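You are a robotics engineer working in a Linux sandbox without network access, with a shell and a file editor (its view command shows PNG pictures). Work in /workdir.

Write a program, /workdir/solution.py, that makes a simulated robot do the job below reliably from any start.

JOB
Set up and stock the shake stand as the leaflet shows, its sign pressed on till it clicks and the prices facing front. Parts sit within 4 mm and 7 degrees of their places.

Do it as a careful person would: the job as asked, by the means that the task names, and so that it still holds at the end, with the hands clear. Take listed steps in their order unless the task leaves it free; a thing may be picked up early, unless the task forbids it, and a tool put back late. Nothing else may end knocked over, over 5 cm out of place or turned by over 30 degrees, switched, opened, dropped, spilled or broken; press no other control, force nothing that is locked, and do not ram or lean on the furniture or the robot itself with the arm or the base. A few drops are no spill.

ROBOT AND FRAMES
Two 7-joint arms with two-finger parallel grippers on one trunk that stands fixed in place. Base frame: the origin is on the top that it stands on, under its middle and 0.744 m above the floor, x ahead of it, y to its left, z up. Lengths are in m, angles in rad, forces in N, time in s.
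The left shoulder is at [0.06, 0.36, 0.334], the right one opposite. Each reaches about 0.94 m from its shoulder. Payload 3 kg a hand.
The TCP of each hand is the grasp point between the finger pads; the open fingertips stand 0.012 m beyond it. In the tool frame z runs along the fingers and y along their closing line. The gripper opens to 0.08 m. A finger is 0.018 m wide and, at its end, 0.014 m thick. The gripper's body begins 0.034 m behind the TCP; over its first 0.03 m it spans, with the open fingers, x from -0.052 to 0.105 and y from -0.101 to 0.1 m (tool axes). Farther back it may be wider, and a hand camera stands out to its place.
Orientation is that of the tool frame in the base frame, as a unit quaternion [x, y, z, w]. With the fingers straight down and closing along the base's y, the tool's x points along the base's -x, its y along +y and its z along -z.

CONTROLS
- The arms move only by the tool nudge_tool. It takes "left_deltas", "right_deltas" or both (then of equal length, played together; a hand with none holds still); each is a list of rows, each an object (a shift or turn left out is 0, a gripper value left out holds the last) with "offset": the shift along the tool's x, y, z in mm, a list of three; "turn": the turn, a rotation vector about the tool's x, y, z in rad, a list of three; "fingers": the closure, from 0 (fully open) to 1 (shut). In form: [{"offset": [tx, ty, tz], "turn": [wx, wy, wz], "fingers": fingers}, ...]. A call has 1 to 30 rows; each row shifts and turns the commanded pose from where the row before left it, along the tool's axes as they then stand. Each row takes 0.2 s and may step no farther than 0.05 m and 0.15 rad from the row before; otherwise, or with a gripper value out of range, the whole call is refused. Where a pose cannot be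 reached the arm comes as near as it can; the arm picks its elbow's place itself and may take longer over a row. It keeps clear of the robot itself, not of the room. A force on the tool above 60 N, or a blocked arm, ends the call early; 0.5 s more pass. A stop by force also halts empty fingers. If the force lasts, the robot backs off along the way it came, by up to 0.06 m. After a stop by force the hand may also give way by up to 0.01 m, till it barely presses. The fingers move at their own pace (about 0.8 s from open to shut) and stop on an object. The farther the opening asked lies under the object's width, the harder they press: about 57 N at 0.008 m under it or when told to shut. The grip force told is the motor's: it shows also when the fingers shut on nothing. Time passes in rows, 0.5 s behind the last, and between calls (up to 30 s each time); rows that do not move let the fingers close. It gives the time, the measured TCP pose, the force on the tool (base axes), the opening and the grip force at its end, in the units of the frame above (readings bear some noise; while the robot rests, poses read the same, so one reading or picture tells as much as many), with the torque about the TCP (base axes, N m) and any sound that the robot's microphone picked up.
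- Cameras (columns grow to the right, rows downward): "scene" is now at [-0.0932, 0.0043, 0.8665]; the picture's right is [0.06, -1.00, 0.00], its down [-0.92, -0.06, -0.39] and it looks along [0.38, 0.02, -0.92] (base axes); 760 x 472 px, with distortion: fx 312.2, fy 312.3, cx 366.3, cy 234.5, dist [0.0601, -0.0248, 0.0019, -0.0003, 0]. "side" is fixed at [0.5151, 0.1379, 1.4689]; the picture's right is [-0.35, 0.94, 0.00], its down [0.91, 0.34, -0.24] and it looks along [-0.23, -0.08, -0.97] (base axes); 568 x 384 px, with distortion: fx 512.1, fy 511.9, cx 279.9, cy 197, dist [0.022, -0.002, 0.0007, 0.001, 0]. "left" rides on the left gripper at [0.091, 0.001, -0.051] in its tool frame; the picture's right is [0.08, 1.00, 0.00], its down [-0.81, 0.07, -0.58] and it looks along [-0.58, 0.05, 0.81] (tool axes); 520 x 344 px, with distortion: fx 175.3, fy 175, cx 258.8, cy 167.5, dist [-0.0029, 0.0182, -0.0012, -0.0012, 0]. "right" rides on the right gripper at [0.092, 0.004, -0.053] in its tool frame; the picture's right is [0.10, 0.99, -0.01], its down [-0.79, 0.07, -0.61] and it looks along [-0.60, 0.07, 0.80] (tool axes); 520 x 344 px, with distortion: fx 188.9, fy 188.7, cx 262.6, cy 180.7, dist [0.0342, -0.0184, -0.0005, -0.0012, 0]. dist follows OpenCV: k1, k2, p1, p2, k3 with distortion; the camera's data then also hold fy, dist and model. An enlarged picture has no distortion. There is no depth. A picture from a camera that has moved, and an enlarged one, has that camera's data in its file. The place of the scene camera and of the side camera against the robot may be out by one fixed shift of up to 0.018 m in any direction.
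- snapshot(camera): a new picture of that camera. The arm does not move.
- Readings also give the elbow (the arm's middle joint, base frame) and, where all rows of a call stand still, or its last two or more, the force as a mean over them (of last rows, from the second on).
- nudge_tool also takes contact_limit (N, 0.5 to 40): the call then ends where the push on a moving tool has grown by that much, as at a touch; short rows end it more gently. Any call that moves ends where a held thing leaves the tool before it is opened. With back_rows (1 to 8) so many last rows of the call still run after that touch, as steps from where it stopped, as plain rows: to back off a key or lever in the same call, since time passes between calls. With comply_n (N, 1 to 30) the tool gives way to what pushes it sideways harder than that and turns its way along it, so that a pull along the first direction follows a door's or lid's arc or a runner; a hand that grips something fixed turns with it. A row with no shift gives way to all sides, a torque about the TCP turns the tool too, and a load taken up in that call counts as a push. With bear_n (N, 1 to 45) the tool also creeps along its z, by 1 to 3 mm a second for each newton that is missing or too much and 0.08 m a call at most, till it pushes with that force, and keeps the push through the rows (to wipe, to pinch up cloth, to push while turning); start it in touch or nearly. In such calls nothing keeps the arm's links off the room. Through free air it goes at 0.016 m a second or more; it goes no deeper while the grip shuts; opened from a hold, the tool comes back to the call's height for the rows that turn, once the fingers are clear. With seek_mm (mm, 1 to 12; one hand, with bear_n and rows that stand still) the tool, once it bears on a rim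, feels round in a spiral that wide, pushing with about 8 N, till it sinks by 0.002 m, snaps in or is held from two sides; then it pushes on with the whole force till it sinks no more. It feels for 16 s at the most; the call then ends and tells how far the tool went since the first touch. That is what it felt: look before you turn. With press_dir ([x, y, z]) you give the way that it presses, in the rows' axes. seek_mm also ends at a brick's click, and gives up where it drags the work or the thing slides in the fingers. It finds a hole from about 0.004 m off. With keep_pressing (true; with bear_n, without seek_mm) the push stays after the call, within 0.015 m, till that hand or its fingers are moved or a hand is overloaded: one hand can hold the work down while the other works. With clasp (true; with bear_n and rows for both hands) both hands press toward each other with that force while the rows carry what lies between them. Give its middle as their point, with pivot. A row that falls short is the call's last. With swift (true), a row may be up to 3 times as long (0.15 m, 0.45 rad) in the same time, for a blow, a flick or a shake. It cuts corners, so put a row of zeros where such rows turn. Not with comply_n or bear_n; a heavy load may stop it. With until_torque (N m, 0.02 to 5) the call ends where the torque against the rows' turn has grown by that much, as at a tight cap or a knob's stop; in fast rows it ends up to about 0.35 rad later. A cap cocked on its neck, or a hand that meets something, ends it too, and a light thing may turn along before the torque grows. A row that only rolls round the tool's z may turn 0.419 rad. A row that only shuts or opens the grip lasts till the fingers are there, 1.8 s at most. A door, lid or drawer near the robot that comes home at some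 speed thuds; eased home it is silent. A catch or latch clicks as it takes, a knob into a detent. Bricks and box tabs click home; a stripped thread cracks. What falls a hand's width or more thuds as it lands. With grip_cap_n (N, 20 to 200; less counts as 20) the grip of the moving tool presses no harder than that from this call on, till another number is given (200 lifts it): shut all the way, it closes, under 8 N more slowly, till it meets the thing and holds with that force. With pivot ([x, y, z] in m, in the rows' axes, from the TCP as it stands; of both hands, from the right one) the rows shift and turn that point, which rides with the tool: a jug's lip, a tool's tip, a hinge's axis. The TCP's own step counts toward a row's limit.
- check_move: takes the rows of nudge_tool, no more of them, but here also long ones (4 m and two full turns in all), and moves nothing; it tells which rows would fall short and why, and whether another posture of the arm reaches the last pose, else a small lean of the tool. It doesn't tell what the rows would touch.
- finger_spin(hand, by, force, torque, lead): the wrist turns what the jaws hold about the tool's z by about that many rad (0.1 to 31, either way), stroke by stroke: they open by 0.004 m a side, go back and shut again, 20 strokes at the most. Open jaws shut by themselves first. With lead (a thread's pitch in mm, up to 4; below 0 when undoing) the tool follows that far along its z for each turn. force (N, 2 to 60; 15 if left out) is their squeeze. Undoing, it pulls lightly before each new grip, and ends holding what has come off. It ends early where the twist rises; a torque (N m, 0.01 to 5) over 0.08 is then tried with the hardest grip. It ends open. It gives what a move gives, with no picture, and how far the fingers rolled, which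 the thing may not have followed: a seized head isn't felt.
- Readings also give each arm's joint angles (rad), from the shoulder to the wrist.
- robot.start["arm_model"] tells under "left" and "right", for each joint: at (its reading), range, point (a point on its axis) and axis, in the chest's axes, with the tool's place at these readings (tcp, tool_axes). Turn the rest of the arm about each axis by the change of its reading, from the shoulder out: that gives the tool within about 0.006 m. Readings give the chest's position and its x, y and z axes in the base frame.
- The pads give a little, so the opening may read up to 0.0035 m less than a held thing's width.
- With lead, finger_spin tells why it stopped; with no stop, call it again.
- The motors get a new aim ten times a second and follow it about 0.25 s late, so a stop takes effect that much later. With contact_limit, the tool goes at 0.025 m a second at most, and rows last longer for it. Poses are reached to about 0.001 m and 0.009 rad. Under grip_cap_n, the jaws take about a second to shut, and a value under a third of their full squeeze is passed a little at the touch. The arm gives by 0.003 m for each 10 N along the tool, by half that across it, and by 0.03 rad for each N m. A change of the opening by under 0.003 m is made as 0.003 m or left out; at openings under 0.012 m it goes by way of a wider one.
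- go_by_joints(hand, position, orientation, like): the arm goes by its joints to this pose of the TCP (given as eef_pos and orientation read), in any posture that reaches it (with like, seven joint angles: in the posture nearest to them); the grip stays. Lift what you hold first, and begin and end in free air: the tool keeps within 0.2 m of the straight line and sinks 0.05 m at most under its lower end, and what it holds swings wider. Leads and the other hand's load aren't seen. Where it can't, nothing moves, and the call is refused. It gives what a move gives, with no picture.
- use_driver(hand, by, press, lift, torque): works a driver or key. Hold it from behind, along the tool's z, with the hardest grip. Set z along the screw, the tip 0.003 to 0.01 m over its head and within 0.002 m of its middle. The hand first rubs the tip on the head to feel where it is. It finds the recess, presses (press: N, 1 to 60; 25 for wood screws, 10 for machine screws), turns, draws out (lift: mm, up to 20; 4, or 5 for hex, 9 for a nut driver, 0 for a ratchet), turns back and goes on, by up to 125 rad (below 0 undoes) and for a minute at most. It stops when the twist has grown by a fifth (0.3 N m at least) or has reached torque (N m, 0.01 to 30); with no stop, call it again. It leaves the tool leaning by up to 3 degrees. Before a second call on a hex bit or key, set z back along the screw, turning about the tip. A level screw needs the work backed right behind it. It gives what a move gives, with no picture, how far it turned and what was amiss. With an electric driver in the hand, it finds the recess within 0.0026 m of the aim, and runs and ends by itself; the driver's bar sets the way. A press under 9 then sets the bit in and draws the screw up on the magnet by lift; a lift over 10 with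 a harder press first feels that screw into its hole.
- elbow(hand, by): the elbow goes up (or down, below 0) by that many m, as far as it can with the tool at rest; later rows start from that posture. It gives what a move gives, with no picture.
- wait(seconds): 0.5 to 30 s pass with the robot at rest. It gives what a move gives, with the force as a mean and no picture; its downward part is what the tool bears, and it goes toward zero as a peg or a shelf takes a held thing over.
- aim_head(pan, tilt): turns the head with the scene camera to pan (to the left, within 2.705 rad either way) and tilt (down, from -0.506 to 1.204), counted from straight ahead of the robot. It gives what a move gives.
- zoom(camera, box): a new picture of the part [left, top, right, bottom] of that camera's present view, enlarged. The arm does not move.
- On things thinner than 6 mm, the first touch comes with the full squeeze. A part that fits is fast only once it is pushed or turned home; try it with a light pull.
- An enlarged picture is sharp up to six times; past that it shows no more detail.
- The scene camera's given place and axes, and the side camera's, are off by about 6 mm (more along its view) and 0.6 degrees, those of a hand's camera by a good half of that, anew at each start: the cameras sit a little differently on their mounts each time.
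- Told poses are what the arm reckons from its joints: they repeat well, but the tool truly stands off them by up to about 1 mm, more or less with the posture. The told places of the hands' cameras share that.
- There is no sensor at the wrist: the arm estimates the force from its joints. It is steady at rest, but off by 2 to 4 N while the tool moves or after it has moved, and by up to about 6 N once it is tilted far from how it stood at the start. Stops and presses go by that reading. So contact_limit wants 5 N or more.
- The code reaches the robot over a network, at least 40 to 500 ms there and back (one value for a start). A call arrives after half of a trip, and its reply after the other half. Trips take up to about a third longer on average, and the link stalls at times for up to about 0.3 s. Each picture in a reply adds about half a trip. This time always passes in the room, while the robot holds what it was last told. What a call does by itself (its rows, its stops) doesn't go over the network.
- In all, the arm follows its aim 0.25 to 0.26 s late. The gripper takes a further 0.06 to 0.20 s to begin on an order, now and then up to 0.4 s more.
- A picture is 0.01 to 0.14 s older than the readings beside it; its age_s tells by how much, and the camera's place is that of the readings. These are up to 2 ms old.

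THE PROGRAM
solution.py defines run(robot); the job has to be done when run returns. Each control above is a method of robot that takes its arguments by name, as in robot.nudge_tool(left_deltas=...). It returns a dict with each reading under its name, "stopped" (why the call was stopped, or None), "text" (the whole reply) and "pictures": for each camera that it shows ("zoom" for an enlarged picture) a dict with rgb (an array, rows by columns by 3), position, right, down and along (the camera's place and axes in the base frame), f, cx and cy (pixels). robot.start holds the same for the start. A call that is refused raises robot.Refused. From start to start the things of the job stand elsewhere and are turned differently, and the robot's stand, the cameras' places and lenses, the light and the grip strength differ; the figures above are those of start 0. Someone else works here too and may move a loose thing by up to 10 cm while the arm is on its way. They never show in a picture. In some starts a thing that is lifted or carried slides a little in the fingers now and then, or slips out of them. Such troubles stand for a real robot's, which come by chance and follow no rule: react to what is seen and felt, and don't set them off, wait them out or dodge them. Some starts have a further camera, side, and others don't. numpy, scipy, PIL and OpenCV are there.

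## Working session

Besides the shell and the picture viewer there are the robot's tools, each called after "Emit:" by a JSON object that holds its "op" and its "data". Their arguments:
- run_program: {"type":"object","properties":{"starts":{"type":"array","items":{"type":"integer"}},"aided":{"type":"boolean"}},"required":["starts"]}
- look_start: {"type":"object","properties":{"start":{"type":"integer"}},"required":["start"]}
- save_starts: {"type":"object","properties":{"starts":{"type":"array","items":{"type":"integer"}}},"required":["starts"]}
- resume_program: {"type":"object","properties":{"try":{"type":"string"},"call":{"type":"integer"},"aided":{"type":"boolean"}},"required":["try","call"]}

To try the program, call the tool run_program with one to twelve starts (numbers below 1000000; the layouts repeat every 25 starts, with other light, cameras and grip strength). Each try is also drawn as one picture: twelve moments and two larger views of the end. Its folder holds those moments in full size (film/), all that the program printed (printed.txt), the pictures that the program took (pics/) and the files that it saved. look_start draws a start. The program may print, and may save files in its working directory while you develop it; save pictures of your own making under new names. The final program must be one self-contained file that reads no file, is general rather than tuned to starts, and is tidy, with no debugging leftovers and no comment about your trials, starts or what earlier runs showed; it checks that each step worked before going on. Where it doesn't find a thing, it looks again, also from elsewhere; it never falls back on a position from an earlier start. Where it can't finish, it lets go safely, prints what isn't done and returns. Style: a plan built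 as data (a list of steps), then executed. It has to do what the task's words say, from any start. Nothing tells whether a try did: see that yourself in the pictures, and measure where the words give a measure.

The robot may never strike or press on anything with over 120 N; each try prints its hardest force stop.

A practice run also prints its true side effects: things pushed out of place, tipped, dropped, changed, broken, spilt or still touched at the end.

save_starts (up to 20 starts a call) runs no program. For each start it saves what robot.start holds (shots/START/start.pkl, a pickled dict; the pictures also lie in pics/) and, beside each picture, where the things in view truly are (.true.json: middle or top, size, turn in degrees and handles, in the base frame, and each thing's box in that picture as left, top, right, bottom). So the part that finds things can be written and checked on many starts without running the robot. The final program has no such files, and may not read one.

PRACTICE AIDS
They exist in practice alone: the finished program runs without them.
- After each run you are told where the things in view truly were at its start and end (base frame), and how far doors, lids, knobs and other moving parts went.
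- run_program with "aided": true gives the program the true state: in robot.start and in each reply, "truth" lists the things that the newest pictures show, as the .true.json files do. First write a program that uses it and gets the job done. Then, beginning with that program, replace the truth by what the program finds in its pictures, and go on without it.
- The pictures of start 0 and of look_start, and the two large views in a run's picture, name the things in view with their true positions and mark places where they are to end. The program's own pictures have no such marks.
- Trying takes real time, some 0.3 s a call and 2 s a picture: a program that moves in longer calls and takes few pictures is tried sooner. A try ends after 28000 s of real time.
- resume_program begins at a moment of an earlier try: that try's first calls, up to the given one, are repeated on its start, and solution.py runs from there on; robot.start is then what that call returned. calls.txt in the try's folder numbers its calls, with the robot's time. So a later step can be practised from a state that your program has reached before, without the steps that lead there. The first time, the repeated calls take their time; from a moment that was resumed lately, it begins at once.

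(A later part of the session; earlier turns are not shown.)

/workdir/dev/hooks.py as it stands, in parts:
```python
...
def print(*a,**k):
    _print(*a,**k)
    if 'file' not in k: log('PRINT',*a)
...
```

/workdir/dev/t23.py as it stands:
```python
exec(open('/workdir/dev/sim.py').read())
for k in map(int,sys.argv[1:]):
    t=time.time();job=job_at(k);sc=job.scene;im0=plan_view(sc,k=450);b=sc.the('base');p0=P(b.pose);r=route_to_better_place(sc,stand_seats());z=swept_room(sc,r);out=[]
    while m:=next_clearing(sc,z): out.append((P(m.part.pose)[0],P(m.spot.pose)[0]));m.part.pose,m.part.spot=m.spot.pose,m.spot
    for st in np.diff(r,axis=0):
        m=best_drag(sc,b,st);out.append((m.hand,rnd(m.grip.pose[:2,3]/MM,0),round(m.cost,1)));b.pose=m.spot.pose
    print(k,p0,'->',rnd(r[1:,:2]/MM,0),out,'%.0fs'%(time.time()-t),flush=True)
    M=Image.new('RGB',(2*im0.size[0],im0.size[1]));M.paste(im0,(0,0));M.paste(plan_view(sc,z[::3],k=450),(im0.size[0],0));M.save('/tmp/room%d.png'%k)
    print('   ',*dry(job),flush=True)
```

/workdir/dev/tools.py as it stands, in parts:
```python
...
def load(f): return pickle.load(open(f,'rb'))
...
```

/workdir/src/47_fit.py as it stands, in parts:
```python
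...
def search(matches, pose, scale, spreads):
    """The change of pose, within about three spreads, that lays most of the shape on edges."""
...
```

```bash
cd /workdir && cp -r src /tmp/src_v29 && ./mk && (OMP_NUM_THREADS=1 nohup python dev/t23.py 7 18 0 2 4 9 12 13 14 15 16 17 > /tmp/e1.txt 2>&1 &) ; (OMP_NUM_THREADS=1 nohup python dev/t23.py 1 11 19 20 21 22 23 5 6 8 10 3 > /tmp/e2.txt 2>&1 &) ; grep -h VERDICT runs/03[5-8]_*/printed.txt | cut -c1-260 | head -50
```

```text
VERDICT worst 317.9 right divider [-0.7, 56.8, 0.3] 0 0 back left bottle [27.8, -240.1, -13.0] 0 0 back middle bottle [209.2, -18.7, -13.0] 0 0
VERDICT worst 60.3 front right bottle [2.3, 1.6, 0.6] 0 0 left ticket [58.8, 0.6, 0.3] 0 0 right ticket [-60.3, 0.6, 0.3] 0 0
VERDICT worst 329.8 middle ticket [272.8, -31.6, -7.2] 4 0 left ticket [328.2, -31.6, -7.2] 4 0 right ticket [217.4, -31.6, -7.2] 4 0
VERDICT worst 2.6
VERDICT worst 385.9 back left bottle [3.5, -2.6, -0.1] 0 0 middle ticket [303.1, 126.0, -8.0] -13 0 left ticket [364.7, 126.0, -8.0] -13 0
VERDICT worst 288.2 middle ticket [32.8, 270.2, -34.3] 19 90 left ticket [94.3, 270.2, -34.3] 19 90 right ticket [-28.6, 270.2, -34.3] 19 90
VERDICT worst 367.5 middle ticket [-303.6, 71.0, 5.9] 66 90 left ticket [-246.7, 71.0, 5.9] 66 90 right ticket [-360.5, 71.0, 5.9] 66 90
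VERDICT worst 372.1 back left bottle [3.5, -3.1, -0.0] 0 0 back middle bottle [-1.2, -6.1, -0.0] 0 0 front middle bottle [1.4, -2.8, -0.0] 0 0
VERDICT worst 1.7
VERDICT worst 2.5
VERDICT worst 338.7 right divider [1.2, 60.1, 0.5] 0 0 back left bottle [-106.1, -100.2, -12.9] 0 0 back middle bottle [-60.7, -177.6, -12.9] 0 0
VERDICT worst 2.4
VERDICT worst 337.5 left divider [-0.8, -1.2, 11.6] 0 13 back left bottle [18.4, 137.0, -13.1] 0 0 back middle bottle [-39.2, 137.0, -13.1] 0 0
VERDICT worst 348.2 back right bottle [-63.5, 1.6, -0.4] 0 0 front left bottle [-1.2, 57.2, -0.4] 0 0 front middle bottle [-0.8, 58.0, -0.4] 0 0
VERDICT worst 1.8
VERDICT worst 60.6 left ticket [60.5, -1.5, -0.3] 1 0 right ticket [-58.3, -1.5, -0.3] 1 0
VERDICT worst 3.6 back right bottle [2.7, 2.4, -0.5] 0 0
VERDICT worst 1.8
VERDICT worst 2.1
VERDICT worst 1.8
VERDICT worst 2.5
VERDICT worst 2.4
VERDICT worst 2.7
VERDICT worst 2.6
VERDICT worst 297.0 left divider [137.9, -153.6, -8.1] -0 0 right divider [137.9, -95.8, -8.1] -0 0 back left bottle [273.8, -105.4, -12.9] 0 0
VERDICT worst 2.1
VERDICT worst 2.7
VERDICT worst 3.2 front left bottle [0.0, -3.2, 0.1] 0 0
```

```bash
cd /workdir && cat dev/hooks.py; cat dev/odd.sh; cat dev/rec.sh
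```

```text
import pickle,time,traceback
KIND={'stand base':'base','punched back panel':'panel','header sign':'sign','lane divider':'divider','price ticket':'ticket','shake bottle':'bottle','slotted block':'rack'}
TRUTHF=open('truth.txt','w');SWF=open('swings.txt','w');LOGF=open('log.txt','w');DEV={'n':0,'t':0,'truth':[],'t0':time.time()}
def log(*a): print('[%d|%.0f|%.0f]'%(DEV.get('calls',0),DEV['t'],time.time()-DEV['t0']),*a,file=LOGF,flush=True)
def rnd(a,k=1): return np.round(np.asarray(a,float),k).tolist()
_call=Rig.call
def call(self,control,**k):
    DEV['calls']=DEV.get('calls',0)+1
    if control=='go_by_joints': q0=self.joints(k['hand'])
    try: r=_call(self,control,**k)
    except Trouble as e:
        log('   REFUSED',e,*((k['hand'],q0.tolist(),rnd(k['like'],3)) if control=='go_by_joints' else ()));raise
    if control=='go_by_joints':
        print(k['hand'],q0.tolist(),rnd(k['like'],3),round(r['t']-DEV['t'],1),file=SWF,flush=True)
        if np.abs(self.joints(k['hand'])-k['like']).max()>0.12: log('   ODD POSTURE',k['hand'],q0.tolist(),rnd(k['like'],3),self.joints(k['hand']).tolist())
    DEV['t']=r.get('t',DEV['t'])
    if control in('zoom','snapshot'):
        DEV['truth']=r.get('truth') or []
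        for t in DEV['truth']:
            if 'size' in t:
                L=DEV.setdefault('seen',{}).setdefault(t['name'],[])
                if not any(np.linalg.norm(np.subtract(c,t['centre']))<0.004 for c in L): L.append(t['centre']);print(DEV['calls'],round(DEV['t']),t['name'],t['centre'],t['yaw'],t['tilt'],file=TRUTHF,flush=True)
    if control=='nudge_tool' and ('near' in r['text'] or 'short' in r['text']): log('   ?',[l[:200] for l in r['text'].split(chr(10)) if 'short' in l or 'near' in l])
    if r.get('stopped') or r.get('heard'): log('   !',control,(r.get('stopped') or '')[:200].replace('the force on the tool changed by as much as was asked','touch').split('; the commanded')[0],r.get('heard'))
    return r
Rig.call=call
_picture=Scene.picture
def picture(self,camera,*a,**k):
    v=_picture(self,camera,*a,**k);DEV['n']+=1;v.n=DEV['n']
    d={k:x for k,x in v.__dict__.items() if k not in('image','covers')};d['covers']=[s.__dict__ for s in v.covers];self.solids()
    pickle.dump(dict(view=d,truth=DEV['truth'],scale=self.scale,table=self.table,things=[{k:x for k,x in t.__dict__.items() if k in('kind','pose','flavour')} for t in self.things],state={k:v for k,v in self.rig.readings.items() if k not in('pictures','arm_model','truth')}),open('p%03d.pkl'%v.n,'wb'))
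    return v
Scene.picture=picture
def true_error(thing,scale):
    c=[t for t in DEV['truth'] if KIND.get(t['name'])==thing.kind and 'size' in t]
    if not c: return ''
    M=thing.pose@shift(z=thing.shape.height*scale*MM/2)
    t=min(c,key=lambda t:np.linalg.norm(t['centre']-M[:3,3]))
    return 'TRUE %s yaw %.1f tilt %s'%(rnd(apply(inverse(M),t['centre'])/MM),(t['yaw']-np.degrees(yaw_of(M))+45)%90-45,t['tilt'])
_fit=fit
def fit(*a,**k):
    DEV['fit']=_fit(*a,**k);return DEV['fit']
_measure=Scene.measure
def measure(self,thing,views,*a,**k):
    self.solids();old=thing.pose;ok=_measure(self,thing,views,*a,**k);d=inverse(old)@DEV['fit'].pose
    log('  measure',thing.kind,[v.n for v in views],ok,'%.2f/%.2f'%(DEV['fit'].share,DEV['fit'].firmness),'moved',rnd(d[:3,3]/MM),rnd(np.degrees(rotation_vector(d))),true_error(thing,self.scale))
    return ok
Scene.measure=measure

def wrap(owner,name,before=None,after=None):
    f=getattr(owner,name) if isinstance(owner,type) else owner[name]
    def g(*a,**k):
        if before: log(name,*before(*a,**k))
        r=f(*a,**k)
        if after: log(name,'->',*after(r,*a,**k))
        return r
    setattr(owner,name,g) if isinstance(owner,type) else owner.__setitem__(name,g)
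_print=print
def print(*a,**k):
    _print(*a,**k)
    if 'file' not in k: log('PRINT',*a)
def P(p): return rnd(p[:3,3]/MM,0),round(np.degrees(yaw_of(p)))
class Pick(pickle.Pickler):
    def persistent_id(s,o):
        if isinstance(o,type) and o.__name__ in globals() and globals()[o.__name__] is o and o.__module__==Job.__module__: return o.__name__
        if isinstance(o,Rig): return 'RIG'
def verdict(robot):
    sc=DEV['job'].scene;T=robot.snapshot(camera='scene').get('truth');out=[];worst=0
    if not T: return
    for seat in stand_seats():
        t=Thing(seat.kind,np.eye(4));seat.settle(sc,t);M=t.spot.ideal@shift(z=t.shape.height*sc.scale*MM/2)
        c=min([x for x in T if KIND.get(x['name'])==seat.kind and 'size' in x] or [dict(centre=[9,9,9],yaw=0,tilt=0)],key=lambda x:np.linalg.norm(x['centre']-M[:3,3]))
        d=apply(inverse(M),c['centre'])/MM;n=360/t.shape.turns;a=0 if seat.kind=='bottle' else (c['yaw']-np.degrees(yaw_of(M))+n/2)%n-n/2
        if seat.kind=='divider': a=(a+45)%90-45
        worst=max(worst,np.linalg.norm(d))
        if np.linalg.norm(d)>2.8 or abs(a)>4 or c['tilt']>4: out.append('%s %s %.0f %s'%(seat.name,rnd(d,1),a,c['tilt']))
    print('VERDICT worst %.1f'%worst,*out[:3])
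def save_state(j,s):
    DEV['job']=j
    v=j.survey.views;j.survey.views=[]
    try: Pick(open('state%04d.pkl'%DEV.get('calls',0),'wb')).dump((s.title,j))
    finally: j.survey.views=v
    return ['=====',s.title]
def load_state(robot,path):
    rig=Rig(robot)
    class U(pickle.Unpickler):
        def persistent_load(s,n): return rig if n=='RIG' else globals()[n]
    return U(open(path,'rb')).load()
wrap(globals(),'carry_out',save_state)
wrap(globals(),'hunt',None,lambda r,v,kind,*a:[kind,[('%.2f'%c,*P(p)[0][:2]) for c,p,s in r[:8]]])
wrap(globals(),'next_move',None,lambda m,sc,parts,spot:[m.hand,m.part.kind,m.part.flavour,'cost %.2f grip %.2f'%(m.cost,m.grip.cost),'direct' if m.spot is spot else ('VIA',P(m.spot.pose))])
wrap(Survey,'fit_support',None,lambda f,s,v,*a:[v.n,'%.2f'%f.share,P(f.pose),'%.3f'%f.scale])
wrap(Survey,'read_ticket',None,lambda r,s,t,v:[r,round(np.degrees(yaw_of(t.pose))),[x['yaw'] for x in DEV['truth'] if x['name']=='price ticket' and 'size' in x and np.hypot(*(x['centre']-t.pose[:3,3])[:2])<0.02]])
wrap(globals(),'route_to_better_place',None,lambda r,sc,seats:[P(sc.the('base').pose),'ROUTE'*(len(r)>1),rnd(r[1:,:2]/MM,0)])
wrap(Handler,'drag',lambda s,m:['DRAG',m.hand,m.part.kind,P(m.part.stack[0].pose),P(m.spot.pose),rnd(m.grip.pose[:3,3]/MM,0),'%.1f'%m.cost])
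wrap(Survey,'locate',None,lambda r,s,t,p:['LOCATE',t.kind,r,P(t.pose)])
wrap(Handler,'shove',lambda s,m:['SHOVE',m.part.kind])
wrap(Job,'sits',None,lambda r,j,seat,v:[r,rnd(np.multiply(miss_of(j.scene,seat.parts(j.scene)[0]),(1000,57.3))) if seat.parts(j.scene)[0].seat else '-'])
wrap(Survey,'calibrate',None,lambda r,s:[s.scene.scale,s.scene.table,{h:(rnd(m[:3,3]/MM),rnd(rotation_vector(m)*1000)) for h,m in s.scene.mounts.items()}])
wrap(Survey,'read_leaflet',None,lambda r,s:['%.2f'%DEV['fit'].share,rnd(np.exp(s.lane_colours),0),list(s.scene.stock.values())])
wrap(Survey,'name_flavours',None,lambda r,s,parts,c,f:[(p.flavour,P(p.pose),rnd(x,2)) for p,x in zip(parts,c)])
wrap(Handler,'sink',None,lambda r,s,h,mouth,tool,b:[r<0.003,'left',rnd((s.rig.pose(h)-tool)[:3,3]@s.scene.the('base').pose[:3,:3]/MM),'open',s.rig.opening(h),'F',s.rig.readings[h+'_contact_force']])
wrap(Handler,'grasp',None,lambda r,s,m:[s.rig.opening(m.hand),'%.4f'%m.grip.width,s.rig.readings[m.hand+'_grip_force']])
wrap(Handler,'shift_to',None,lambda r,s,h,sp:[s.rig.readings[h+'_contact_force'],s.rig.readings[h+'_moment'],rnd((s.rig.pose(h)@inverse(s.scene.held[h][1].pose)-sp.ideal)[:3,3]/MM)])
wrap(Handler,'measure_hold',lambda s,h:['HOLD'])
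def desc(m):
    t=m.spot.pose;g=m.grip;st='up' if t[2,2]>.9 else ('end' if abs(t[2,0])>.9 and m.part.kind!='bottle' else 'flat');tk=m.part.pose@m.taking.turn@g.pose
    return '%s %s w%.0f at%s tilt%.0f->%s%s %s c%.1f'%(m.part.kind,m.hand,g.width/MM,rnd(g.pose[:3,3]/MM,0),np.degrees(np.arccos(min(1,-tk[2,2]))),st,'' if m.spot.support else '(T)',P(t)[0],m.cost)
wrap(Handler,'bring',lambda s,m:['RIGHTING',desc(m)] if m.part.askew else [])
wrap(Handler,'slide',lambda s,m:['SLIDE',desc(m),rnd((m.spot.pose-m.part.pose)[:2,3]/MM,0)])
wrap(Search,'fits',None,lambda r,s,p,v,*a:[p.kind,[x.n for x in v],['%.2f %s t%.0f'%(merit_of(f),rnd(s.scene.middle(p,f.pose)/MM,0),np.degrees(np.arccos(min(1,f.pose[2,2])))) for f in r[:3]]])
wrap(Search,'examine',None,lambda r,s,p,*a:['EXAMINE',r,p.kind,rnd(s.scene.middle(p)/MM,0),rnd(p.pose[2,:3],2),'askew'*bool(p.askew),'home'*bool(p.support),true_error(p,s.scene.scale)])
wrap(Search,'orient',None,lambda r,s,p:['ORIENT',p.askew,P(p.pose),true_error(p,s.scene.scale)])
wrap(Survey,'face_of',None,lambda r,*a:[None] if r is None else rnd([print_on(r)[8:-8,1:6].mean(),print_on(r)[:,8:].mean()],3))
_run=run
def run(robot):
    try:
        if 'RESUME' in globals():
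            title,job=load_state(robot,RESUME);plan=make_plan();plan=plan[[s.title for s in plan].index(title):]
            globals()['make_plan']=lambda:plan;Job.__init__=lambda s,r:s.__dict__.update(job.__dict__)
        _run(robot);verdict(robot)
    except Exception: log('CRASH',traceback.format_exc())
#!/bin/sh
# unusual log lines
for r in "$@"; do echo "## $r"; grep -v "sits -> False -\|measure panel \[\]\|measure sign \[\]" $r/log.txt | grep "False\|PRINT\|HOLD\|ROUTE\|DRAG\|SHOVE\|REFUSED\| ! \| ? \|VIA\|CRASH\|shift_to" | grep -v "snap$" | cut -c1-${W:-170}; done
#!/bin/sh
# log lines of recoveries
for r in "$@"; do echo "## $r"; awk '/PRINT/{on=1} /=====/{on=0} on; /CRASH/{exit}' $r/log.txt | grep "PRINT\|EXAMINE\|RIGHTING\|SLIDE\|ORIENT\|CRASH\|False\|passed its\|grasp\|thud\|$X" | grep -v "sits -> False -\|measure panel \[\]\|measure sign \[\]\|LOCATE.*True" | sed 's/^\[\([0-9]*\)|[0-9]*|[0-9]*\] */\1 /; s/, /,/g; s/\.0\([],]\)/\1/g; s/examine -> //; s/bring //; s/PRINT [^:]*:/P:/' | uniq -f1 | cut -c1-${W:-130}; done
```

```bash
cd /workdir && cat > dev/t60.py <<'E'
import pickle,glob,sys,numpy as np
np.set_printoptions(precision=1,suppress=True,linewidth=200)
A=[]
for r in sys.argv[1:]:
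    ps=sorted(glob.glob(r+'/p[0-9]*.pkl'))[-8:]
    T={}
    for p in ps:
        d=pickle.load(open(p,'rb'))
        for t in d['truth']:
            if 'size' in t: T[(t['name'],tuple(np.round(t['centre'],2)))]=t
    b=[t for t in T.values() if t['name']=='stand base']
    if not b: continue
    b=b[-1];s=d['scale'];a=np.radians(b['yaw']);P=[x for x in d['things'] if x['kind']=='base'][0]['pose'];a0=np.arctan2(P[1,0],P[0,0]);a+=np.round((a0-a)/(np.pi/2))*np.pi/2
    R=np.array([[np.cos(a),np.sin(a)],[-np.sin(a),np.cos(a)]])
    B=np.array([R@(np.subtract(t['centre'],b['centre'])[:2])*1000 for t in T.values() if t['name']=='shake bottle'])
    o=[]
    for y in (30.6,-23.4):
        for x in (-60,0,60):
            e=B-np.array([x,y])*s;o.append(e[np.argmin(np.linalg.norm(e,axis=1))])
    o=np.array(o);print(r[5:],'%.2f'%s,o.ravel());
    if np.abs(o).max()<6:A.append(o.ravel())
print(np.mean(A,0),np.std(A,0))
E
python dev/t60.py runs/037_* runs/038_*
```

```text
037_start302 0.99 [ 0.1 -3.3  0.2 -3.   0.4 -3.7  0.2 -0.3  1.6 -2.8  1.3  0.4]
037_start303 0.98 [-106.  -101.1  -61.  -179.1 -120.  -179.1 -106.   -48.   -61.  -126.  -120.  -126. ]
037_start305 0.92 [-0.2 -0.9  1.4 -1.6  0.7  0.4  0.  -1.   1.4 -2.7  0.6 -0.7]
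037_start308 0.96 [  15.9  135.5  -41.7  135.5  -99.2  135.5 -141.7   89.3  -41.7  187.3  -99.2  187.3]
037_start311 1.04 [ -0.4   0.3  -0.    1.  -62.7   1.   -0.4  56.7  -0.   57.4 -62.7  57.4]
037_start316 1.02 [-0.1  0.3 -0.5  1.   0.2 -1.2  0.6 -0.5  1.1  0.8  1.7 -1.4]
037_start319 0.95 [ 1.  -0.9  1.1  0.2  0.9 -0.6  1.  50.3  1.1 51.5  0.9 50.6]
037_start320 0.99 [-1.9 -1.7 -0.8 -0.  -0.9 -0.2 -0.5 -1.7 -0.6 -1.9  0.5 -0.2]
038_start19 0.99 [-0.5 -2.2  1.  -2.4  1.7  1.4 -0.3 -2.6  0.4  0.2  0.7 -2. ]
038_start21 0.94 [-0.4 -0.6 -0.5 -0.6  0.5 -1.6  0.4 -2.  -0.7 -2.2  0.2 -2.2]
038_start308 0.96 [-0.8 -2.7  1.3 -0.9 -0.2  0.  -0.8 -1.2  1.2  0.5 -0.6  0.6]
038_start33 0.96 [-0.4 -1.7 -1.  -1.1  0.1  1.  -0.1  0.7 -1.7 -1.5  0.9 -1.1]
038_start403 0.99 [ 1.3  1.7  0.   0.7  0.7 -3.3  0.3  1.1 -1.  -0.9  0.7  0.1]
038_start407 1.06 [-0.2  0.8 -0.8  0.6 -1.5 -1.6 -0.3  0.   0.1 -1.2 -1.4  1.6]
038_start412 1.06 [-0.5  1.1 -1.   1.6 -0.3  0.2 -0.3 -0.8  0.2 -0.2 -1.3  0.2]
038_start416 1.02 [-0.9  1.2 -0.7 -0.3 -0.4 -1.8  0.   1.6 -0.3  1.  -1.1  2.5]
038_start418 0.96 [ 274.1 -106.1  216.3 -106.1  158.5 -106.1  108.2 -257.   216.3  -54.1  158.5  -54.1]
038_start42 1.07 [-1.1  0.1 -0.2  0.3 -0.1 -0.4 -1.1 -0.3 -1.  -3.1 -0.1 -0.8]
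038_start54 1.01 [-0.2 -1.2 -0.1 -0.   1.1  0.1 -0.4  1.6  0.8 -0.2  2.  -0.1]
038_start59 0.97 [-0.3  1.5  0.5 -2.4 -0.7 -1.7  0.4 -3.1 -1.4 -1.5 -1.2 -1. ]
[-0.4 -0.5 -0.1 -0.6  0.1 -0.8 -0.1 -0.6 -0.  -1.   0.2 -0.3] [0.7 1.5 0.8 1.3 0.8 1.4 0.5 1.4 1.  1.3 1.1 1.2]
```

```bash
cd /workdir && awk '/=====.*back left bottle/{on=1} /=====.*front left/{on=0} on' runs/038_start403/log.txt | cut -c1-200 | head -60; awk '/=====.*check the/{on=1} on' runs/038_start403/log.txt | cut -c1-200 | grep "measure\|sits" | head -40
```

```text
[262|480|1816] carry_out ===== put in the back left bottle
[262|480|1816] sits -> False -
[262|480|1830] next_move -> left bottle 0 cost 0.73 grip 0.05 direct
[262|480|1830] bring
[265|495|1839]    ODD POSTURE left [-1.182, -0.298, -0.016, 2.098, -0.003, 1.302, 0.0] [-0.204, -0.005, 0.118, 2.059, -0.12, 1.001, -1.242] [-0.36, -0.003, 0.271, 2.058, -0.119, 1.004, -1.239]
[269|503|1843]   measure bottle [60] True 0.96/0.96 moved [-0.0, 1.0, 0.1] [0.0, 0.0, 0.0] TRUE [1.0, -0.7, 1.6] yaw 34.0 tilt 0
[272|510|1846] grasp -> 0.0342 0.0336 66.3
[279|519|1857]   measure bottle [61] True 0.90/0.88 moved [0.4, 0.2, 0.7] [-0.0, 0.1, -0.0] TRUE [-1.7, -0.3, 0.5] yaw -26.3 tilt 0
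[280|519|1857]   measure base [62] True 0.99/0.99 moved [1.3, -0.3, 0.0] [0.0, 0.0, -0.0] TRUE [-0.6, 1.5, 0.0] yaw 0.6 tilt 0
[282|526|1864] sink -> True left [0.1, 0.1, -0.2] open 0.0342 F [0.5, 2.1, -2.4]
[285|530|1867]   measure bottle [63] True 1.00/1.00 moved [0.1, 2.8, 0.0] [0.0, 0.0, -0.0] TRUE [0.3, -0.2, -0.8] yaw -26.4 tilt 0
[285|530|1867] sits -> True [2.8, 0.0]
[285|530|1867] carry_out ===== put in the back middle bottle
[285|530|1867] sits -> False -
[285|530|1875] next_move -> left bottle 1 cost 0.95 grip 0.20 direct
[285|530|1875] bring
[289|543|1882]   measure bottle [64] True 0.98/0.97 moved [0.2, -0.5, 0.2] [0.0, 0.0, 0.0] TRUE [0.4, -0.0, 1.4] yaw 17.0 tilt 0
[292|550|1885] grasp -> 0.0335 0.0336 65.6
[298|559|1897]   measure bottle [65] True 0.92/0.86 moved [1.5, 0.2, -0.5] [0.1, -0.1, 0.0] TRUE [-1.6, -0.0, 1.6] yaw -13.6 tilt 0
[299|559|1897]   measure base [66] True 0.97/0.94 moved [-0.2, 0.4, 0.0] [0.0, 0.0, -0.1] TRUE [-0.5, 1.0, 0.0] yaw 0.6 tilt 0
[301|567|1906] sink -> True left [-0.4, 0.1, 0.7] open 0.0321 F [-0.8, 1.3, -1.9]
[304|572|1909]   measure bottle [67] True 0.98/0.98 moved [0.4, 1.7, 0.1] [0.0, 0.0, -0.0] TRUE [-1.2, 0.1, -0.9] yaw -13.4 tilt 0
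[304|572|1909] sits -> True [1.7, 0.0]
[304|572|1909] carry_out ===== put in the back right bottle
[304|572|1909] sits -> False -
[304|572|1917] next_move -> left bottle 2 cost 0.77 grip 0.05 direct
[304|572|1917] bring
[308|584|1923]   measure bottle [68] True 0.98/0.97 moved [1.4, 0.4, 0.3] [0.0, 0.0, 0.0] TRUE [-0.8, -0.1, 0.8] yaw -11.0 tilt 0
[311|590|1927] grasp -> 0.0339 0.0336 66.4
[318|600|1937]   measure bottle [69] True 1.00/1.00 moved [-0.7, -0.0, 1.2] [0.0, 0.5, -0.0] TRUE [0.5, 0.1, -0.0] yaw -41.4 tilt 0
[319|600|1937]   measure base [70] True 0.95/0.91 moved [0.2, 0.2, 0.0] [0.0, 0.0, -0.0] TRUE [-0.7, 0.8, 0.0] yaw 0.6 tilt 0
[321|608|1945] sink -> True left [-0.3, -0.6, 0.2] open 0.0337 F [1.3, 0.6, -0.5]
[324|613|1948]   measure bottle [71] True 1.00/1.00 moved [0.2, -1.7, 0.1] [0.0, 0.0, 0.0] TRUE [-0.5, -0.1, -0.9] yaw -41.4 tilt 0
[324|613|1948] sits -> True [1.7, 0.0]
[469|868|2165]   measure ticket [100] True 1.00/1.00 moved [-0.2, -0.0, -0.1] [-0.0, -0.0, 0.3] TRUE [-0.4, 0.1, 0.4] yaw -0.0 tilt 0
[470|868|2165]   measure ticket [101] True 1.00/1.00 moved [-0.6, 0.2, -0.1] [-0.0, 0.0, -0.8] TRUE [-0.7, 0.0, -0.1] yaw 1.4 tilt 0
[471|868|2166]   measure ticket [102] True 1.00/1.00 moved [-1.5, -0.3, -0.3] [0.0, -0.0, -0.8] TRUE [-0.5, -0.5, 0.4] yaw 0.3 tilt 0
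[479|877|2175]   measure base [104, 106] True 0.90/0.84 moved [-0.3, -0.1, 0.0] [0.0, 0.0, 0.0] TRUE [0.0, 0.9, 0.0] yaw 0.5 tilt 0
[479|877|2175]   measure panel [103, 105] True 0.97/0.97 moved [0.9, 0.5, 0.5] [-0.1, 0.0, -0.1] TRUE [-0.5, -1.3, -0.1] yaw 0.6 tilt 0
[479|877|2175]   measure sign [103, 105] True 0.96/0.96 moved [-0.0, 0.1, 0.0] [0.2, -0.0, -0.0] TRUE [-0.3, -1.0, 0.3] yaw 0.6 tilt 0
[479|877|2175] sits -> True [1.2, 0.3]
[479|877|2176]   measure bottle [103, 105] True 0.91/0.89 moved [1.7, -1.4, 0.0] [0.0, 0.0, -0.0] TRUE [-0.6, 0.6, -0.8] yaw -26.5 tilt 0
[479|877|2176] sits -> True [2.3, 0.0]
[479|877|2176]   measure bottle [103, 105] True 0.94/0.93 moved [0.4, -0.6, 0.1] [0.0, 0.0, -0.0] TRUE [-1.1, 0.5, -1.0] yaw -13.5 tilt 0
[479|877|2176] sits -> True [1.4, 0.0]
[479|877|2176]   measure bottle [103, 105] True 0.96/0.94 moved [0.6, -0.7, 0.0] [0.0, 0.0, 0.0] TRUE [-0.3, 0.6, -1.0] yaw -41.5 tilt 0
[479|877|2176] sits -> True [2.6, 0.0]
[479|877|2176]   measure bottle [103, 105] True 0.94/0.94 moved [0.8, 0.0, -0.0] [0.0, 0.0, -0.0] TRUE [-0.5, 0.2, -1.0] yaw -11.5 tilt 0
[479|877|2176] sits -> True [1.6, 0.0]
[479|877|2176]   measure bottle [103, 105] True 0.96/0.96 moved [0.0, 0.4, -0.0] [0.0, 0.0, 0.0] TRUE [-0.9, -0.2, -1.0] yaw 9.5 tilt 0
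[479|877|2176] sits -> True [0.3, 0.0]
[479|877|2176]   measure bottle [103, 105] True 0.99/0.98 moved [1.0, 0.5, -0.1] [0.0, 0.0, 0.0] TRUE [-0.8, 0.2, -1.0] yaw 3.5 tilt 0
[479|877|2176] sits -> True [2.1, 0.0]
[479|877|2176]   measure ticket [103, 105] True 0.91/0.83 moved [0.6, 0.3, -0.2] [0.1, -0.0, 0.3] TRUE [-0.9, -0.6, 0.6] yaw 0.0 tilt 0
[479|877|2176] sits -> True [0.9, 0.5]
[479|877|2176]   measure ticket [103, 105] True 0.93/0.91 moved [0.3, -0.0, -0.2] [0.0, 0.0, -0.5] TRUE [-0.7, 0.3, 0.1] yaw 1.8 tilt 0
[479|877|2176] sits -> True [0.6, 2.3]
[479|877|2177]   measure ticket [103, 105] True 1.00/1.00 moved [0.5, -0.1, -0.2] [0.1, 0.0, -0.1] TRUE [-0.6, 0.4, 0.5] yaw 0.0 tilt 0
[479|877|2177] sits -> True [1.3, 0.5]
```

```bash
cd /workdir && cat src/47_fit.py; sed -n 1,218p src/65_scene.py; grep -n "^PLAY" -A8 src/67_survey.py
```

```text
# ---------------------------------------------------------------------------
# Fitting shapes to the edges in pictures
# ---------------------------------------------------------------------------

def spread(x=0.0, y=0.0, z=0.0, lean=0.0, roll=0.0, yaw=0.0, size=0.0):
    """How unsure a thing's pose is along its own axes (mm, degrees), and its size (a share)."""
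    return np.array([x * MM, y * MM, z * MM, *np.radians([lean, roll, yaw]), size])


def moved(pose, scale, change):
    """The matrix that takes a shape's points into the room after a change of its pose and size."""
    return pose @ small_motion(change) @ np.diag([scale * (1 + change[6])] * 3 + [1])


class Match:
    """The pieces of a shape's edges that a view shows, paired with edges in the picture."""

    def __init__(self, view, shape, placing, solids, reach):
        self.view = view
        scale = np.linalg.norm(placing[:3, 0])
        pieces = shape.edges_seen_from(apply(inverse(placing), view.eye))
        own = [solid.placed(placing @ np.diag([1 / scale] * 3 + [1]), scale) for solid in shape.solids]
        ends = apply(placing, pieces)
        lengths = np.linalg.norm(np.diff(view.project(ends), axis=1)[:, 0], axis=1)
        shown = view.shows(ends.mean(axis=1), own + list(solids), 0.0003) & (lengths > 0.6)
        self.points = pieces[shown].mean(axis=1)
        self.scan = EdgeScan(view, ends[shown], reach) if shown.sum() >= 6 else None
        self.found = self.weights = None

    def offsets(self, placing, camera=None):
        """How far the pieces lie across their scanned places, in steps, for another placing."""
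        camera = self.view.pose if camera is None else camera
        pixels = self.view.pixels(apply(inverse(camera) @ placing, self.points))
        return ((pixels - self.scan.middles) * self.scan.normals).sum(axis=1)

    def slopes(self, pose, scale, spreads, change):
        """By how many steps each piece moves when the pose changes by each of its spreads."""
        now = self.offsets(moved(pose, scale, change))
        return np.array([self.offsets(moved(pose, scale, change + 0.1 * step)) - now for step in np.diag(spreads)]) / 0.1

    def pair(self, placing, width):
        self.found, self.weights = self.scan.nearest(self.offsets(placing), width)

    def misses(self, placing, camera=None):
        """The weighted distances of the pieces from their paired edges."""
        blur = np.maximum(0.3 * MM / self.scan.step, 0.5)
        return (self.offsets(placing, camera) - self.found) * self.weights / blur


def solve(misses, spreads, start=None):
    """The values, each within about its spread of zero, that make the misses least; outliers count little."""
    free = np.flatnonzero(spreads)
    values = np.zeros(len(spreads)) if start is None else start.copy()
    for _ in range(3):
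        now = misses(values)
        slopes = np.array([(misses(values + step) - now) / 1e-3 for step in 1e-3 * np.diag(spreads)[free]]).T
        step = np.zeros(len(free))
        for softness in (9.0, 3.0, 1.0, 1.0):
            weighted = slopes.T / (1 + (now + slopes @ step) ** 2 / softness)
            step = -np.linalg.solve(weighted @ slopes + np.eye(len(free)),
                                    weighted @ now + values[free] / spreads[free])
        values[free] += step * spreads[free]
    return values


def search(matches, pose, scale, spreads):
    """The change of pose, within about three spreads, that lays most of the shape on edges."""
    slopes = [match.slopes(pose, scale, spreads, np.zeros(7)) for match in matches]
    travel = np.concatenate([s * match.scan.step for match, s in zip(matches, slopes)], axis=1)
    sways, ways = np.linalg.eigh(travel @ travel.T / travel.shape[1])
    sways = np.sqrt(np.maximum(sways, 1e-14))
    chance = np.random.default_rng(0)
    tries = np.zeros((1, 7))
    for sway in np.geomspace(1.4 * sways.max(), min(0.15 * MM, sways.max()), 7):
        kept, tries = tries, np.repeat(tries, 2400 // len(tries), axis=0)
        widths = np.minimum(sway / sways, 1.4) * chance.choice([0.3, 1.0], size=(len(tries), 7))
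        tries = np.concatenate([kept, tries + (chance.normal(size=tries.shape) * widths) @ ways.T * (spreads > 0)])
        scores = sum(m.scan.score(tries @ s, max(0.3 * sway, 0.3 * MM)) for m, s in zip(matches, slopes))
        tries = tries[np.argsort(0.2 * (tries ** 2).sum(axis=1) - scores)[:30]]
    return tries[0] * spreads


@dataclass
class Fit:
    """A fitted pose and size, with the share of the shape's shown edges that the pictures bear out.

    Firmness is that share among the edges that tell the place along the least certain axis.
    Shown is the share of all its edges that nothing hides.
    """
    pose: np.ndarray
    scale: float
    share: float = 0.0
    firmness: float = 0.0
    shown: float = 0.0
    matches: tuple = ()

    def is_sound(self, share=0.6, firmness=0.3):
        return self.share >= share and self.firmness >= firmness


def fit(views, shape, pose, scale, spreads, solids=()):
    """Fits a shape to the views, starting from a pose that is unsure by the spreads."""
    def matched(change, reach):
        matches = [Match(view, shape, moved(pose, scale, change), solids, reach) for view in views]
        return [match for match in matches if match.scan]

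    extent = np.abs(shape.edges).max()
    matches = matched(np.zeros(7), 0.002 + 3 * np.linalg.norm([*spreads[:3], *(0.7 * extent * spreads[3:])]))
    if not matches:
        return Fit(pose, scale)
    change = search(matches, pose, scale, spreads)
    matches = matched(change, 0.005)
    if not matches:
        return Fit(pose, scale)
    for width in (0.9 * MM, 0.5 * MM, 0.35 * MM):
        for match in matches:
            match.pair(moved(pose, scale, change), width)
        change = solve(lambda c: np.concatenate([m.misses(moved(pose, scale, c)) for m in matches]),
                       spreads, change)
    borne_out = np.concatenate([match.weights for match in matches]) > 0.3
    telling = np.abs(np.concatenate([match.slopes(pose, scale, spreads, change) for match in matches], axis=1))[:3]
    firmness = min(row @ borne_out / row.sum() for row in telling if row.any())
    shown = len(borne_out) / len(views) / len(shape.edges_seen_from(np.ones(3)))
    return Fit(pose @ small_motion(change), scale * (1 + change[6]), borne_out.mean(), firmness, shown, matches)


def calibrate(matches, pose, scale, mounts):
    """From matches of the base seen from many sides: its pose, its size and the cameras' mounts."""
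    cameras = sorted({match.view.camera for match in matches})

    def mount(values, camera):
        return mounts[camera] @ small_motion(values[7 + 6 * cameras.index(camera):])

    def misses(values):
        sags = values[7 + 6 * len(cameras):].reshape(-1, 3)
        return np.concatenate([m.misses(moved(pose, scale, values),
                                        shift(*sag) @ m.view.told @ mount(values, m.view.camera))
                               for m, sag in zip(matches, sags)])

    spreads = np.concatenate([spread(20, 20, 15, 0, 0, 5, 0.08), *[spread(3, 3, 3, 0.4, 0.4, 0.4)[:6]] * len(cameras),
                              [0.15 * MM] * 3 * len(matches)])
    values = solve(misses, spreads, solve(lambda v: misses(v) / 8, spreads))
    return (pose @ small_motion(values), scale * (1 + values[6]),
            {**mounts, **{camera: mount(values, camera) for camera in cameras}})


# ---------------------------------------------------------------------------
# What is known of the table, and looking at it
# ---------------------------------------------------------------------------

LOOK_TILT = 0.35
OBLIQUE = (30, 65, 115, 150, -30, -65, -115, -150)
EVERYWHERE = (-2000, 2000)
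WALL = box((-5, 2000), EVERYWHERE, EVERYWHERE)


def direction(azimuth, elevation):
    azimuth, elevation = np.radians([azimuth, elevation])
    return np.array([np.cos(azimuth) * np.cos(elevation), np.sin(azimuth) * np.cos(elevation), np.sin(elevation)])


def directions(azimuths, elevations, pose=np.eye(4)):
    """Ways to look from, in degrees; the azimuths count from the pose's x axis."""
    heading = np.degrees(yaw_of(pose))
    return [direction(heading + azimuth, elevation) for elevation in elevations for azimuth in azimuths]


def good_first(choices, cost):
    """Of choices that begin with their cost: those under that cost as they come, then the others, best first."""
    others = []
    for choice in choices:
        if choice[0] < cost:
            yield choice
        else:
            others.append(choice)
    yield from sorted(others, key=lambda choice: choice[0])


class Scene:
    """The things found so far, the cameras that look at them and the arms' ways between them."""

    def __init__(self, rig):
        self.rig = rig
        self.scale, self.table = 1.0, -0.005
        self.things = []
        self.held = {}
        self.lost = []
        self.stock = {}
        self.furniture = [WALL.placed(shift(0.6))]
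        self.unexplored = [box(EVERYWHERE, EVERYWHERE, (-100, 300))]
        self.mounts = {hand: np.eye(4) for hand in HANDS}
        self.viewfinders = {hand: View(hand, rig.call("snapshot", camera=hand)["pictures"][hand], np.eye(4))
                            for hand in HANDS}
        self.brackets = {hand: inverse(rig.pose(hand)) @ self.viewfinders[hand].told for hand in HANDS}

    def imagined(self, *without):
        """A copy in which the things can be moved in thought; some kinds of them may be left out."""
        scene = copy(self)
        scene.things = deepcopy([thing for thing in self.things if thing.kind not in without])
        return scene

    def every(self, kind):
        return [thing for thing in self.things if thing.kind == kind]

    def the(self, kind):
        return self.every(kind)[0]

    def spot(self, support, place, own_turn, *more):
        """A spot on a support, given in the mm of that thing's shape."""
        return Spot(shift(*np.multiply(place, self.scale * MM)) @ own_turn, support, *more)

    def resting_on(self, support):
        """The things that a support carries, also by way of each other."""
        direct = [thing for thing in self.things if thing.support is support]
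        return direct + [higher for thing in direct for higher in self.resting_on(thing)]

    def correct(self, thing, pose):
        """Takes a thing to be at another pose, with all that it carries."""
        change = pose @ inverse(thing.pose)
        for part in [thing, *self.resting_on(thing)]:
            part.pose = change @ part.pose
        for hand, (part, grip) in self.held.items():
            if part is thing:
                self.held[hand] = part, replace(grip, pose=inverse(pose) @ self.rig.pose(hand))

    def lose(self, thing):
        """Till a part is found again, it is thought far below its last place. One that bears another stays."""
        if thing.kind not in ("base", "rack") and not self.resting_on(thing):
            thing.origin = thing.spot or thing.origin
            thing.pose, thing.spot = shift(z=-1) @ thing.pose, None
            self.lost.append(thing)

    def follow_hands(self):
        for hand, (part, grip) in self.held.items():
            part.pose = self.rig.pose(hand) @ inverse(grip.pose)

    def points(self, *things):
        self.follow_hands()
        return np.concatenate([solid.points(0.04) for thing in things for solid in thing.solids(self.scale)])

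    def middle(self, thing, pose=None):
        return apply(thing.pose if pose is None else pose, thing.shape.height / 2 * self.scale * MM * UP)

    def solids(self, without=()):
        self.follow_hands()
        return [solid for thing in self.things if thing not in without for solid in thing.solids(self.scale)]

    def room(self):
        """The table, the furniture, and what may stand behind the robot, beside the job or where a lost part was."""
        ys = self.points(*self.things)[:, 1] / MM if self.things else np.array(EVERYWHERE)
        sides = (max(ys.max(), 250) + 130, 3000), (-3000, min(ys.min(), -350) - 130)
        return [box(EVERYWHERE, EVERYWHERE, (-100, self.table / MM)), *self.furniture, *self.unexplored,
                box((-2000, -370), EVERYWHERE, EVERYWHERE), *[box((100, 2000), side, (0, 220)) for side in sides],
                *[solid for part in self.lost for solid in part.solids(self.scale, part.origin.pose)]]

    def space(self, hand, other_joints=None):
        part, grip = self.held.get(hand, (None, None))
        load = part.solids(self.scale, inverse(grip.pose)) if part else ()
        return Space(self.rig, hand, self.room() + self.solids([part]), load, other_joints)

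    def is_at(self, hand, joints):
        return np.abs(self.rig.joints(hand) - joints).max() < 0.05

    def travel(self, hand, joints):
        """Takes an arm to a posture by a free way. If it strays, a new way is sought; if it sticks, it backs out."""
        for _ in range(4):
            space, start = self.space(hand), self.rig.joints(hand)
            route = [] if self.is_at(hand, joints) else space.route(start, joints)
            if route is not None and all(self.rig.swing(hand, posture) for posture in route[1:]):
                return
            here, back = (self.rig.pose(hand) @ shift(z=z) for z in (0, -0.04))
            if self.is_at(hand, start) and space.hand_gap(back)[0] > min(space.hand_gap(here)[0], TRAVEL_GAP):
                self.rig.glide(hand, back, contact_limit=12)
        raise NoWay(f"the {hand} arm has no free way")

    def clear_for(self, hand):
        """Parks the other arm, unless it holds something."""
        if other_hand(hand) not in self.held:
            self.travel(other_hand(hand), PARKED)

    def covers(self, camera):
        """The parts of the robot that may stand in a camera's way."""
        solids = trunk_solids(self.rig.arms.values())
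        for hand, arm in self.rig.arms.items():
            parts = HAND_SOLIDS + finger_solids(self.rig.opening(hand))
            if hand != camera:
                parts = parts + CAMERA_SOLIDS
            solids += [part.grown(2 * MM).placed(self.rig.pose(hand)) for part in parts]
            balls = zip(Arm.balls(arm.frames(self.rig.joints(hand)))[0], LINK_BALLS)
            solids += [Solid(shift(*middle), np.full(3, ball[4] * MM), True) for middle, ball in balls
                       if hand != camera or ball[0] < 5]
        return solids

    def picture(self, hand, points=None, margin=0.012):
        """A new view from a hand's camera: the whole picture, or one enlarged to the points."""
        if points is None:
            picture = self.rig.call("snapshot", camera=hand)["pictures"][hand]
        else:
            finder = self.viewfinders[hand]
            finder.pose = self.rig.pose(hand) @ self.brackets[hand] @ self.mounts[hand]
            pixels = finder.project(points)
            pad = margin * finder.focal[0] / np.linalg.norm(points - finder.eye, axis=1).mean()
            low, high = np.clip([pixels.min(axis=0) - pad, pixels.max(axis=0) + pad], 0, finder.size)
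            half = finder.size / 2 * np.clip(((high - low) / finder.size).max(), 1 / 6, 1)
            middle = np.clip((low + high) / 2, half, finder.size - half)
            corners = np.concatenate([middle - half, middle + half]).tolist()
            picture = self.rig.call("zoom", camera=hand, box=corners)["pictures"]["zoom"]
        return View(hand, picture, self.mounts[hand], self.covers(hand))

    def viewpoints(self, hand, points, ways, distance, hiding=(), rolls=8):
        """Postures from which the hand's camera sees the points: (cost, joints, camera pose), best first."""
        other = other_hand(hand)
        space, found = self.space(hand, None if other in self.held else PARKED), []
        middle = (points.min(axis=0) + points.max(axis=0)) / 2
        holder = [solid.placed(self.rig.pose(other)) for solid in HAND_SOLIDS + CAMERA_SOLIDS if other in self.held]
        in_the_way = Obstacles([*hiding, *holder, *trunk_solids(self.rig.arms.values())])
        for way in ways:
            hidden = in_the_way.hide(middle + distance * way - 0.015 * UP, points, 0.5 * MM).mean()
            if hidden > 0.8:
                continue
            eye = (shift(*middle) @ turn(z=np.arctan2(way[1], way[0])) @ turn(y=np.arccos(way[2]))
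                   @ shift(z=distance) @ FINGERS_DOWN)
            for roll in np.linspace(0, 2 * np.pi, rolls, endpoint=False):
                tool = eye @ turn(z=roll) @ turn(y=LOOK_TILT) @ shift(*-self.brackets[hand][:3, 3])
                if space.hand_gap(tool)[0] > TRAVEL_GAP:
                    cost, joints = space.best_posture([tool], self.rig.joints(hand), space.postures(tool))
                    if joints is not None:
                        found.append((cost + 6 * hidden, joints, tool @ self.brackets[hand]))
        return sorted(found, key=lambda viewpoint: viewpoint[0])

    def stand_at(self, hand, joints):
        """Brings an arm to rest in a posture, with the other out of its way and empty fingers out of the view."""
        self.clear_for(hand)
        if hand not in self.held and self.rig.opening(hand) < 0.07:
            self.rig.set_opening(hand, FULL_OPENING)
        if not self.is_at(hand, joints):
            self.travel(hand, joints)
            self.rig.call("wait", seconds=0.5)

    def view_from(self, hand, joints, points=None, margin=0.012):
        self.stand_at(hand, joints)
        return self.picture(hand, points, margin)

    def look_at(self, points, ways, distance=0.25, hiding=(), margin=0.012):
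        """Takes a free hand's camera to where it sees the points from one of the ways."""
        hands = sorted((hand for hand in HANDS if hand not in self.held), key=lambda hand: (
            np.linalg.norm(points.mean(axis=0) - self.rig.arms[hand].shoulder) + 0.2 * self.is_at(hand, PARKED)))
        choices = ((cost + 4 * farther, hand, joints) for farther, hand in itertools.product((0.0, 0.1, 0.2), hands)
                   for cost, joints, _ in self.viewpoints(hand, points, ways, distance + farther, hiding)[:2])
        for _, hand, joints in good_first(choices, 3.5):
            with suppress(NoWay):
                return self.view_from(hand, joints, points, margin)
        raise NoWay("the cameras find no place to look from")

    def measure(self, thing, views, spreads, *least):
        """Fits a thing's pose to the views; tells whether it is there. Only the base is fitted without its load."""
        load = [thing] if thing.kind == "base" else [thing, *self.resting_on(thing)]
        solids = self.solids(load)
        found = fit(views, assembly(load, self.scale), thing.pose, self.scale, spreads, solids)
        if found.is_sound(*least):
            self.correct(thing, found.pose)
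        return found.is_sound(*least)
16:PLAY = {"panel": spread(1.2, 0.8, 0.3, 2, 0, 0.3), "sign": spread(1.2, 0.5, 0.3, 0.2, 0, 0.2),
17-        "divider": spread(1.2, 0.7, 0.3, 0.4, 0, 0.4), "ticket": spread(1.2, 0.9, 0.3, 0.2, 0, 1),
18-        "bottle": spread(3, 3, 0.2), "base": spread(1, 1, yaw=0.4), "rack": spread(1.5, 1.5, yaw=0.5, size=0.003)}
19-ASKEW = spread(4, 4, 5, 5, 5, 4)
20-UNSEEN = shift(0.3, 0, -1)
21-CAP_TOP, CAP_FLANK = ring(9, 124)[:, 0], ring(17, 116)[:, 0]
22-PRICE_FIELD = MM * grid(np.linspace(-18, 18, 37), [0], np.linspace(15, 37, 12)).reshape(37, 12, 3)
23-
24-
```

```bash
cd /workdir && cat > dev/t61.py <<'E'
import re,glob,sys,numpy as np
np.set_printoptions(precision=2,suppress=True,linewidth=200)
for kind in ('bottle','panel','sign','divider','ticket'):
    A=[];B=[]
    for f in glob.glob('runs/03[4-8]_*/log.txt'):
        on=False
        for l in open(f):
            if 'grasp ->' in l: on=True
            if on and 'measure '+kind in l:
                on=False
                m=re.search(r'True .*moved (\[.*?\]) \[.*?\] TRUE (\[.*?\])',l)
                if m:
                    mv,t=np.array(eval(m[1])),np.array(eval(m[2]))
                    if np.abs(t+mv).max()<4 and np.abs(t).max()<5: A.append(t+mv);B.append(t)
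            elif 'measure' in l: on=False
    A,B=np.array(A),np.array(B)
    print(kind,len(A),'before',np.sqrt((A**2).mean(0)),A.mean(0),'after',np.sqrt((B**2).mean(0)),B.mean(0),'p95 xy',np.percentile(np.hypot(*A.T[:2]),95),np.percentile(np.hypot(*B.T[:2]),95))
E
python dev/t61.py; cat /tmp/e1.txt /tmp/e2.txt
```

```text
bottle 185 before [0.94 0.46 0.85] [-0.32  0.01  0.33] after [1.29 0.44 0.73] [-0.32  0.07  0.21] p95 xy 1.9756756255963441 2.339046537390025
panel 113 before [0.56 0.63 0.72] [0.03 0.08 0.49] after [0.55 0.6  0.74] [0.09 0.15 0.51] p95 xy 1.4422205101855956 1.435169015355555
sign 33 before [0.77 0.38 0.6 ] [ 0.05 -0.01  0.28] after [0.68 0.42 0.8 ] [-0.01  0.01  0.53] p95 xy 1.5891549395135944 1.5469784025662583
divider 65 before [0.69 0.39 0.57] [0.14 0.02 0.33] after [1.22 0.43 0.54] [-0.44  0.04  0.24] p95 xy 1.2991973543297375 2.209158826423926
ticket 61 before [0.41 0.82 0.87] [-0.01 -0.43  0.67] after [0.43 0.82 0.72] [ 0.03 -0.42  0.4 ] p95 xy 1.6124515496597098 1.5297058540778354
1 ([378.0, 145.0], -81) -> [] [] 54s
```

```bash
cd /workdir && sed -i 's/^    print(kind,len(A).*/    print(kind,len(A),[np.sqrt(((A*(1-w)+B*w)**2).mean(0)) for w in (0,.25,.5,.75,1)])/' dev/t61.py && python dev/t61.py; cat src/10_geometry.py | sed -n 1,86p
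```

```text
bottle 185 [array([0.94, 0.46, 0.85]), array([0.89, 0.44, 0.76]), array([0.94, 0.43, 0.71]), array([1.09, 0.43, 0.7 ]), array([1.29, 0.44, 0.73])]
panel 113 [array([0.56, 0.63, 0.72]), array([0.53, 0.6 , 0.72]), array([0.52, 0.59, 0.73]), array([0.53, 0.59, 0.73]), array([0.55, 0.6 , 0.74])]
sign 33 [array([0.77, 0.38, 0.6 ]), array([0.65, 0.38, 0.63]), array([0.6 , 0.39, 0.68]), array([0.61, 0.4 , 0.74]), array([0.68, 0.42, 0.8 ])]
divider 65 [array([0.69, 0.39, 0.57]), array([0.7 , 0.39, 0.55]), array([0.82, 0.4 , 0.54]), array([1.  , 0.41, 0.53]), array([1.22, 0.43, 0.54])]
ticket 61 [array([0.41, 0.82, 0.87]), array([0.41, 0.81, 0.8 ]), array([0.41, 0.81, 0.74]), array([0.42, 0.82, 0.72]), array([0.43, 0.82, 0.72])]
import itertools
from contextlib import suppress
from copy import copy, deepcopy
from dataclasses import dataclass, field, replace
from functools import cache, cached_property

import cv2
import numpy as np
from numpy.linalg import inv as inverse
from scipy import ndimage
from scipy.optimize import linear_sum_assignment
from scipy.spatial.transform import Rotation

MM = 0.001
UP = np.array([0.0, 0.0, 1.0])
HANDS = ("left", "right")


class Trouble(Exception):
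    """A step did not work out; the message says why."""


class Missing(Trouble):
    """A thing is not where it was last seen."""


class NoWay(Trouble):
    """An arm cannot get to where it is wanted."""


# ---------------------------------------------------------------------------
# Poses (4 x 4 matrices)
# ---------------------------------------------------------------------------

def shift(x=0.0, y=0.0, z=0.0):
    pose = np.eye(4)
    pose[:3, 3] = x, y, z
    return pose


def turn(x=0.0, y=0.0, z=0.0):
    pose = np.eye(4)
    pose[:3, :3] = cv2.Rodrigues(np.array([x, y, z], float))[0]
    return pose


def apply(pose, points):
    return np.asarray(points, float) @ pose[:3, :3].T + pose[:3, 3]


def carried_points(poses, points):
    """The points as each of many poses carries them."""
    return points @ np.swapaxes(poses[:, :3, :3], 1, 2) + poses[:, None, :3, 3]


def rotation_vector(pose):
    return Rotation.from_matrix(pose[:3, :3]).as_rotvec()


def small_motion(values):
    """The pose of a shift (first three values) and a rotation vector."""
    return shift(*values[:3]) @ turn(*values[3:6])


def yaw_of(pose):
    return float(np.arctan2(pose[1, 0], pose[0, 0]))


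def gap_between(a, b):
    """Distance and angle from pose a to pose b."""
    step = inverse(a) @ b
    return np.linalg.norm(step[:3, 3]), np.linalg.norm(rotation_vector(step))


def blend(a, b, share):
    pose = a @ turn(*(rotation_vector(inverse(a) @ b) * share))
    pose[:3, 3] = a[:3, 3] + (b[:3, 3] - a[:3, 3]) * share
    return pose


def unit(vector):
    vector = np.asarray(vector, float)
    return vector / np.maximum(np.linalg.norm(vector, axis=-1, keepdims=True), 1e-12)


FINGERS_DOWN = turn(y=np.pi)
```

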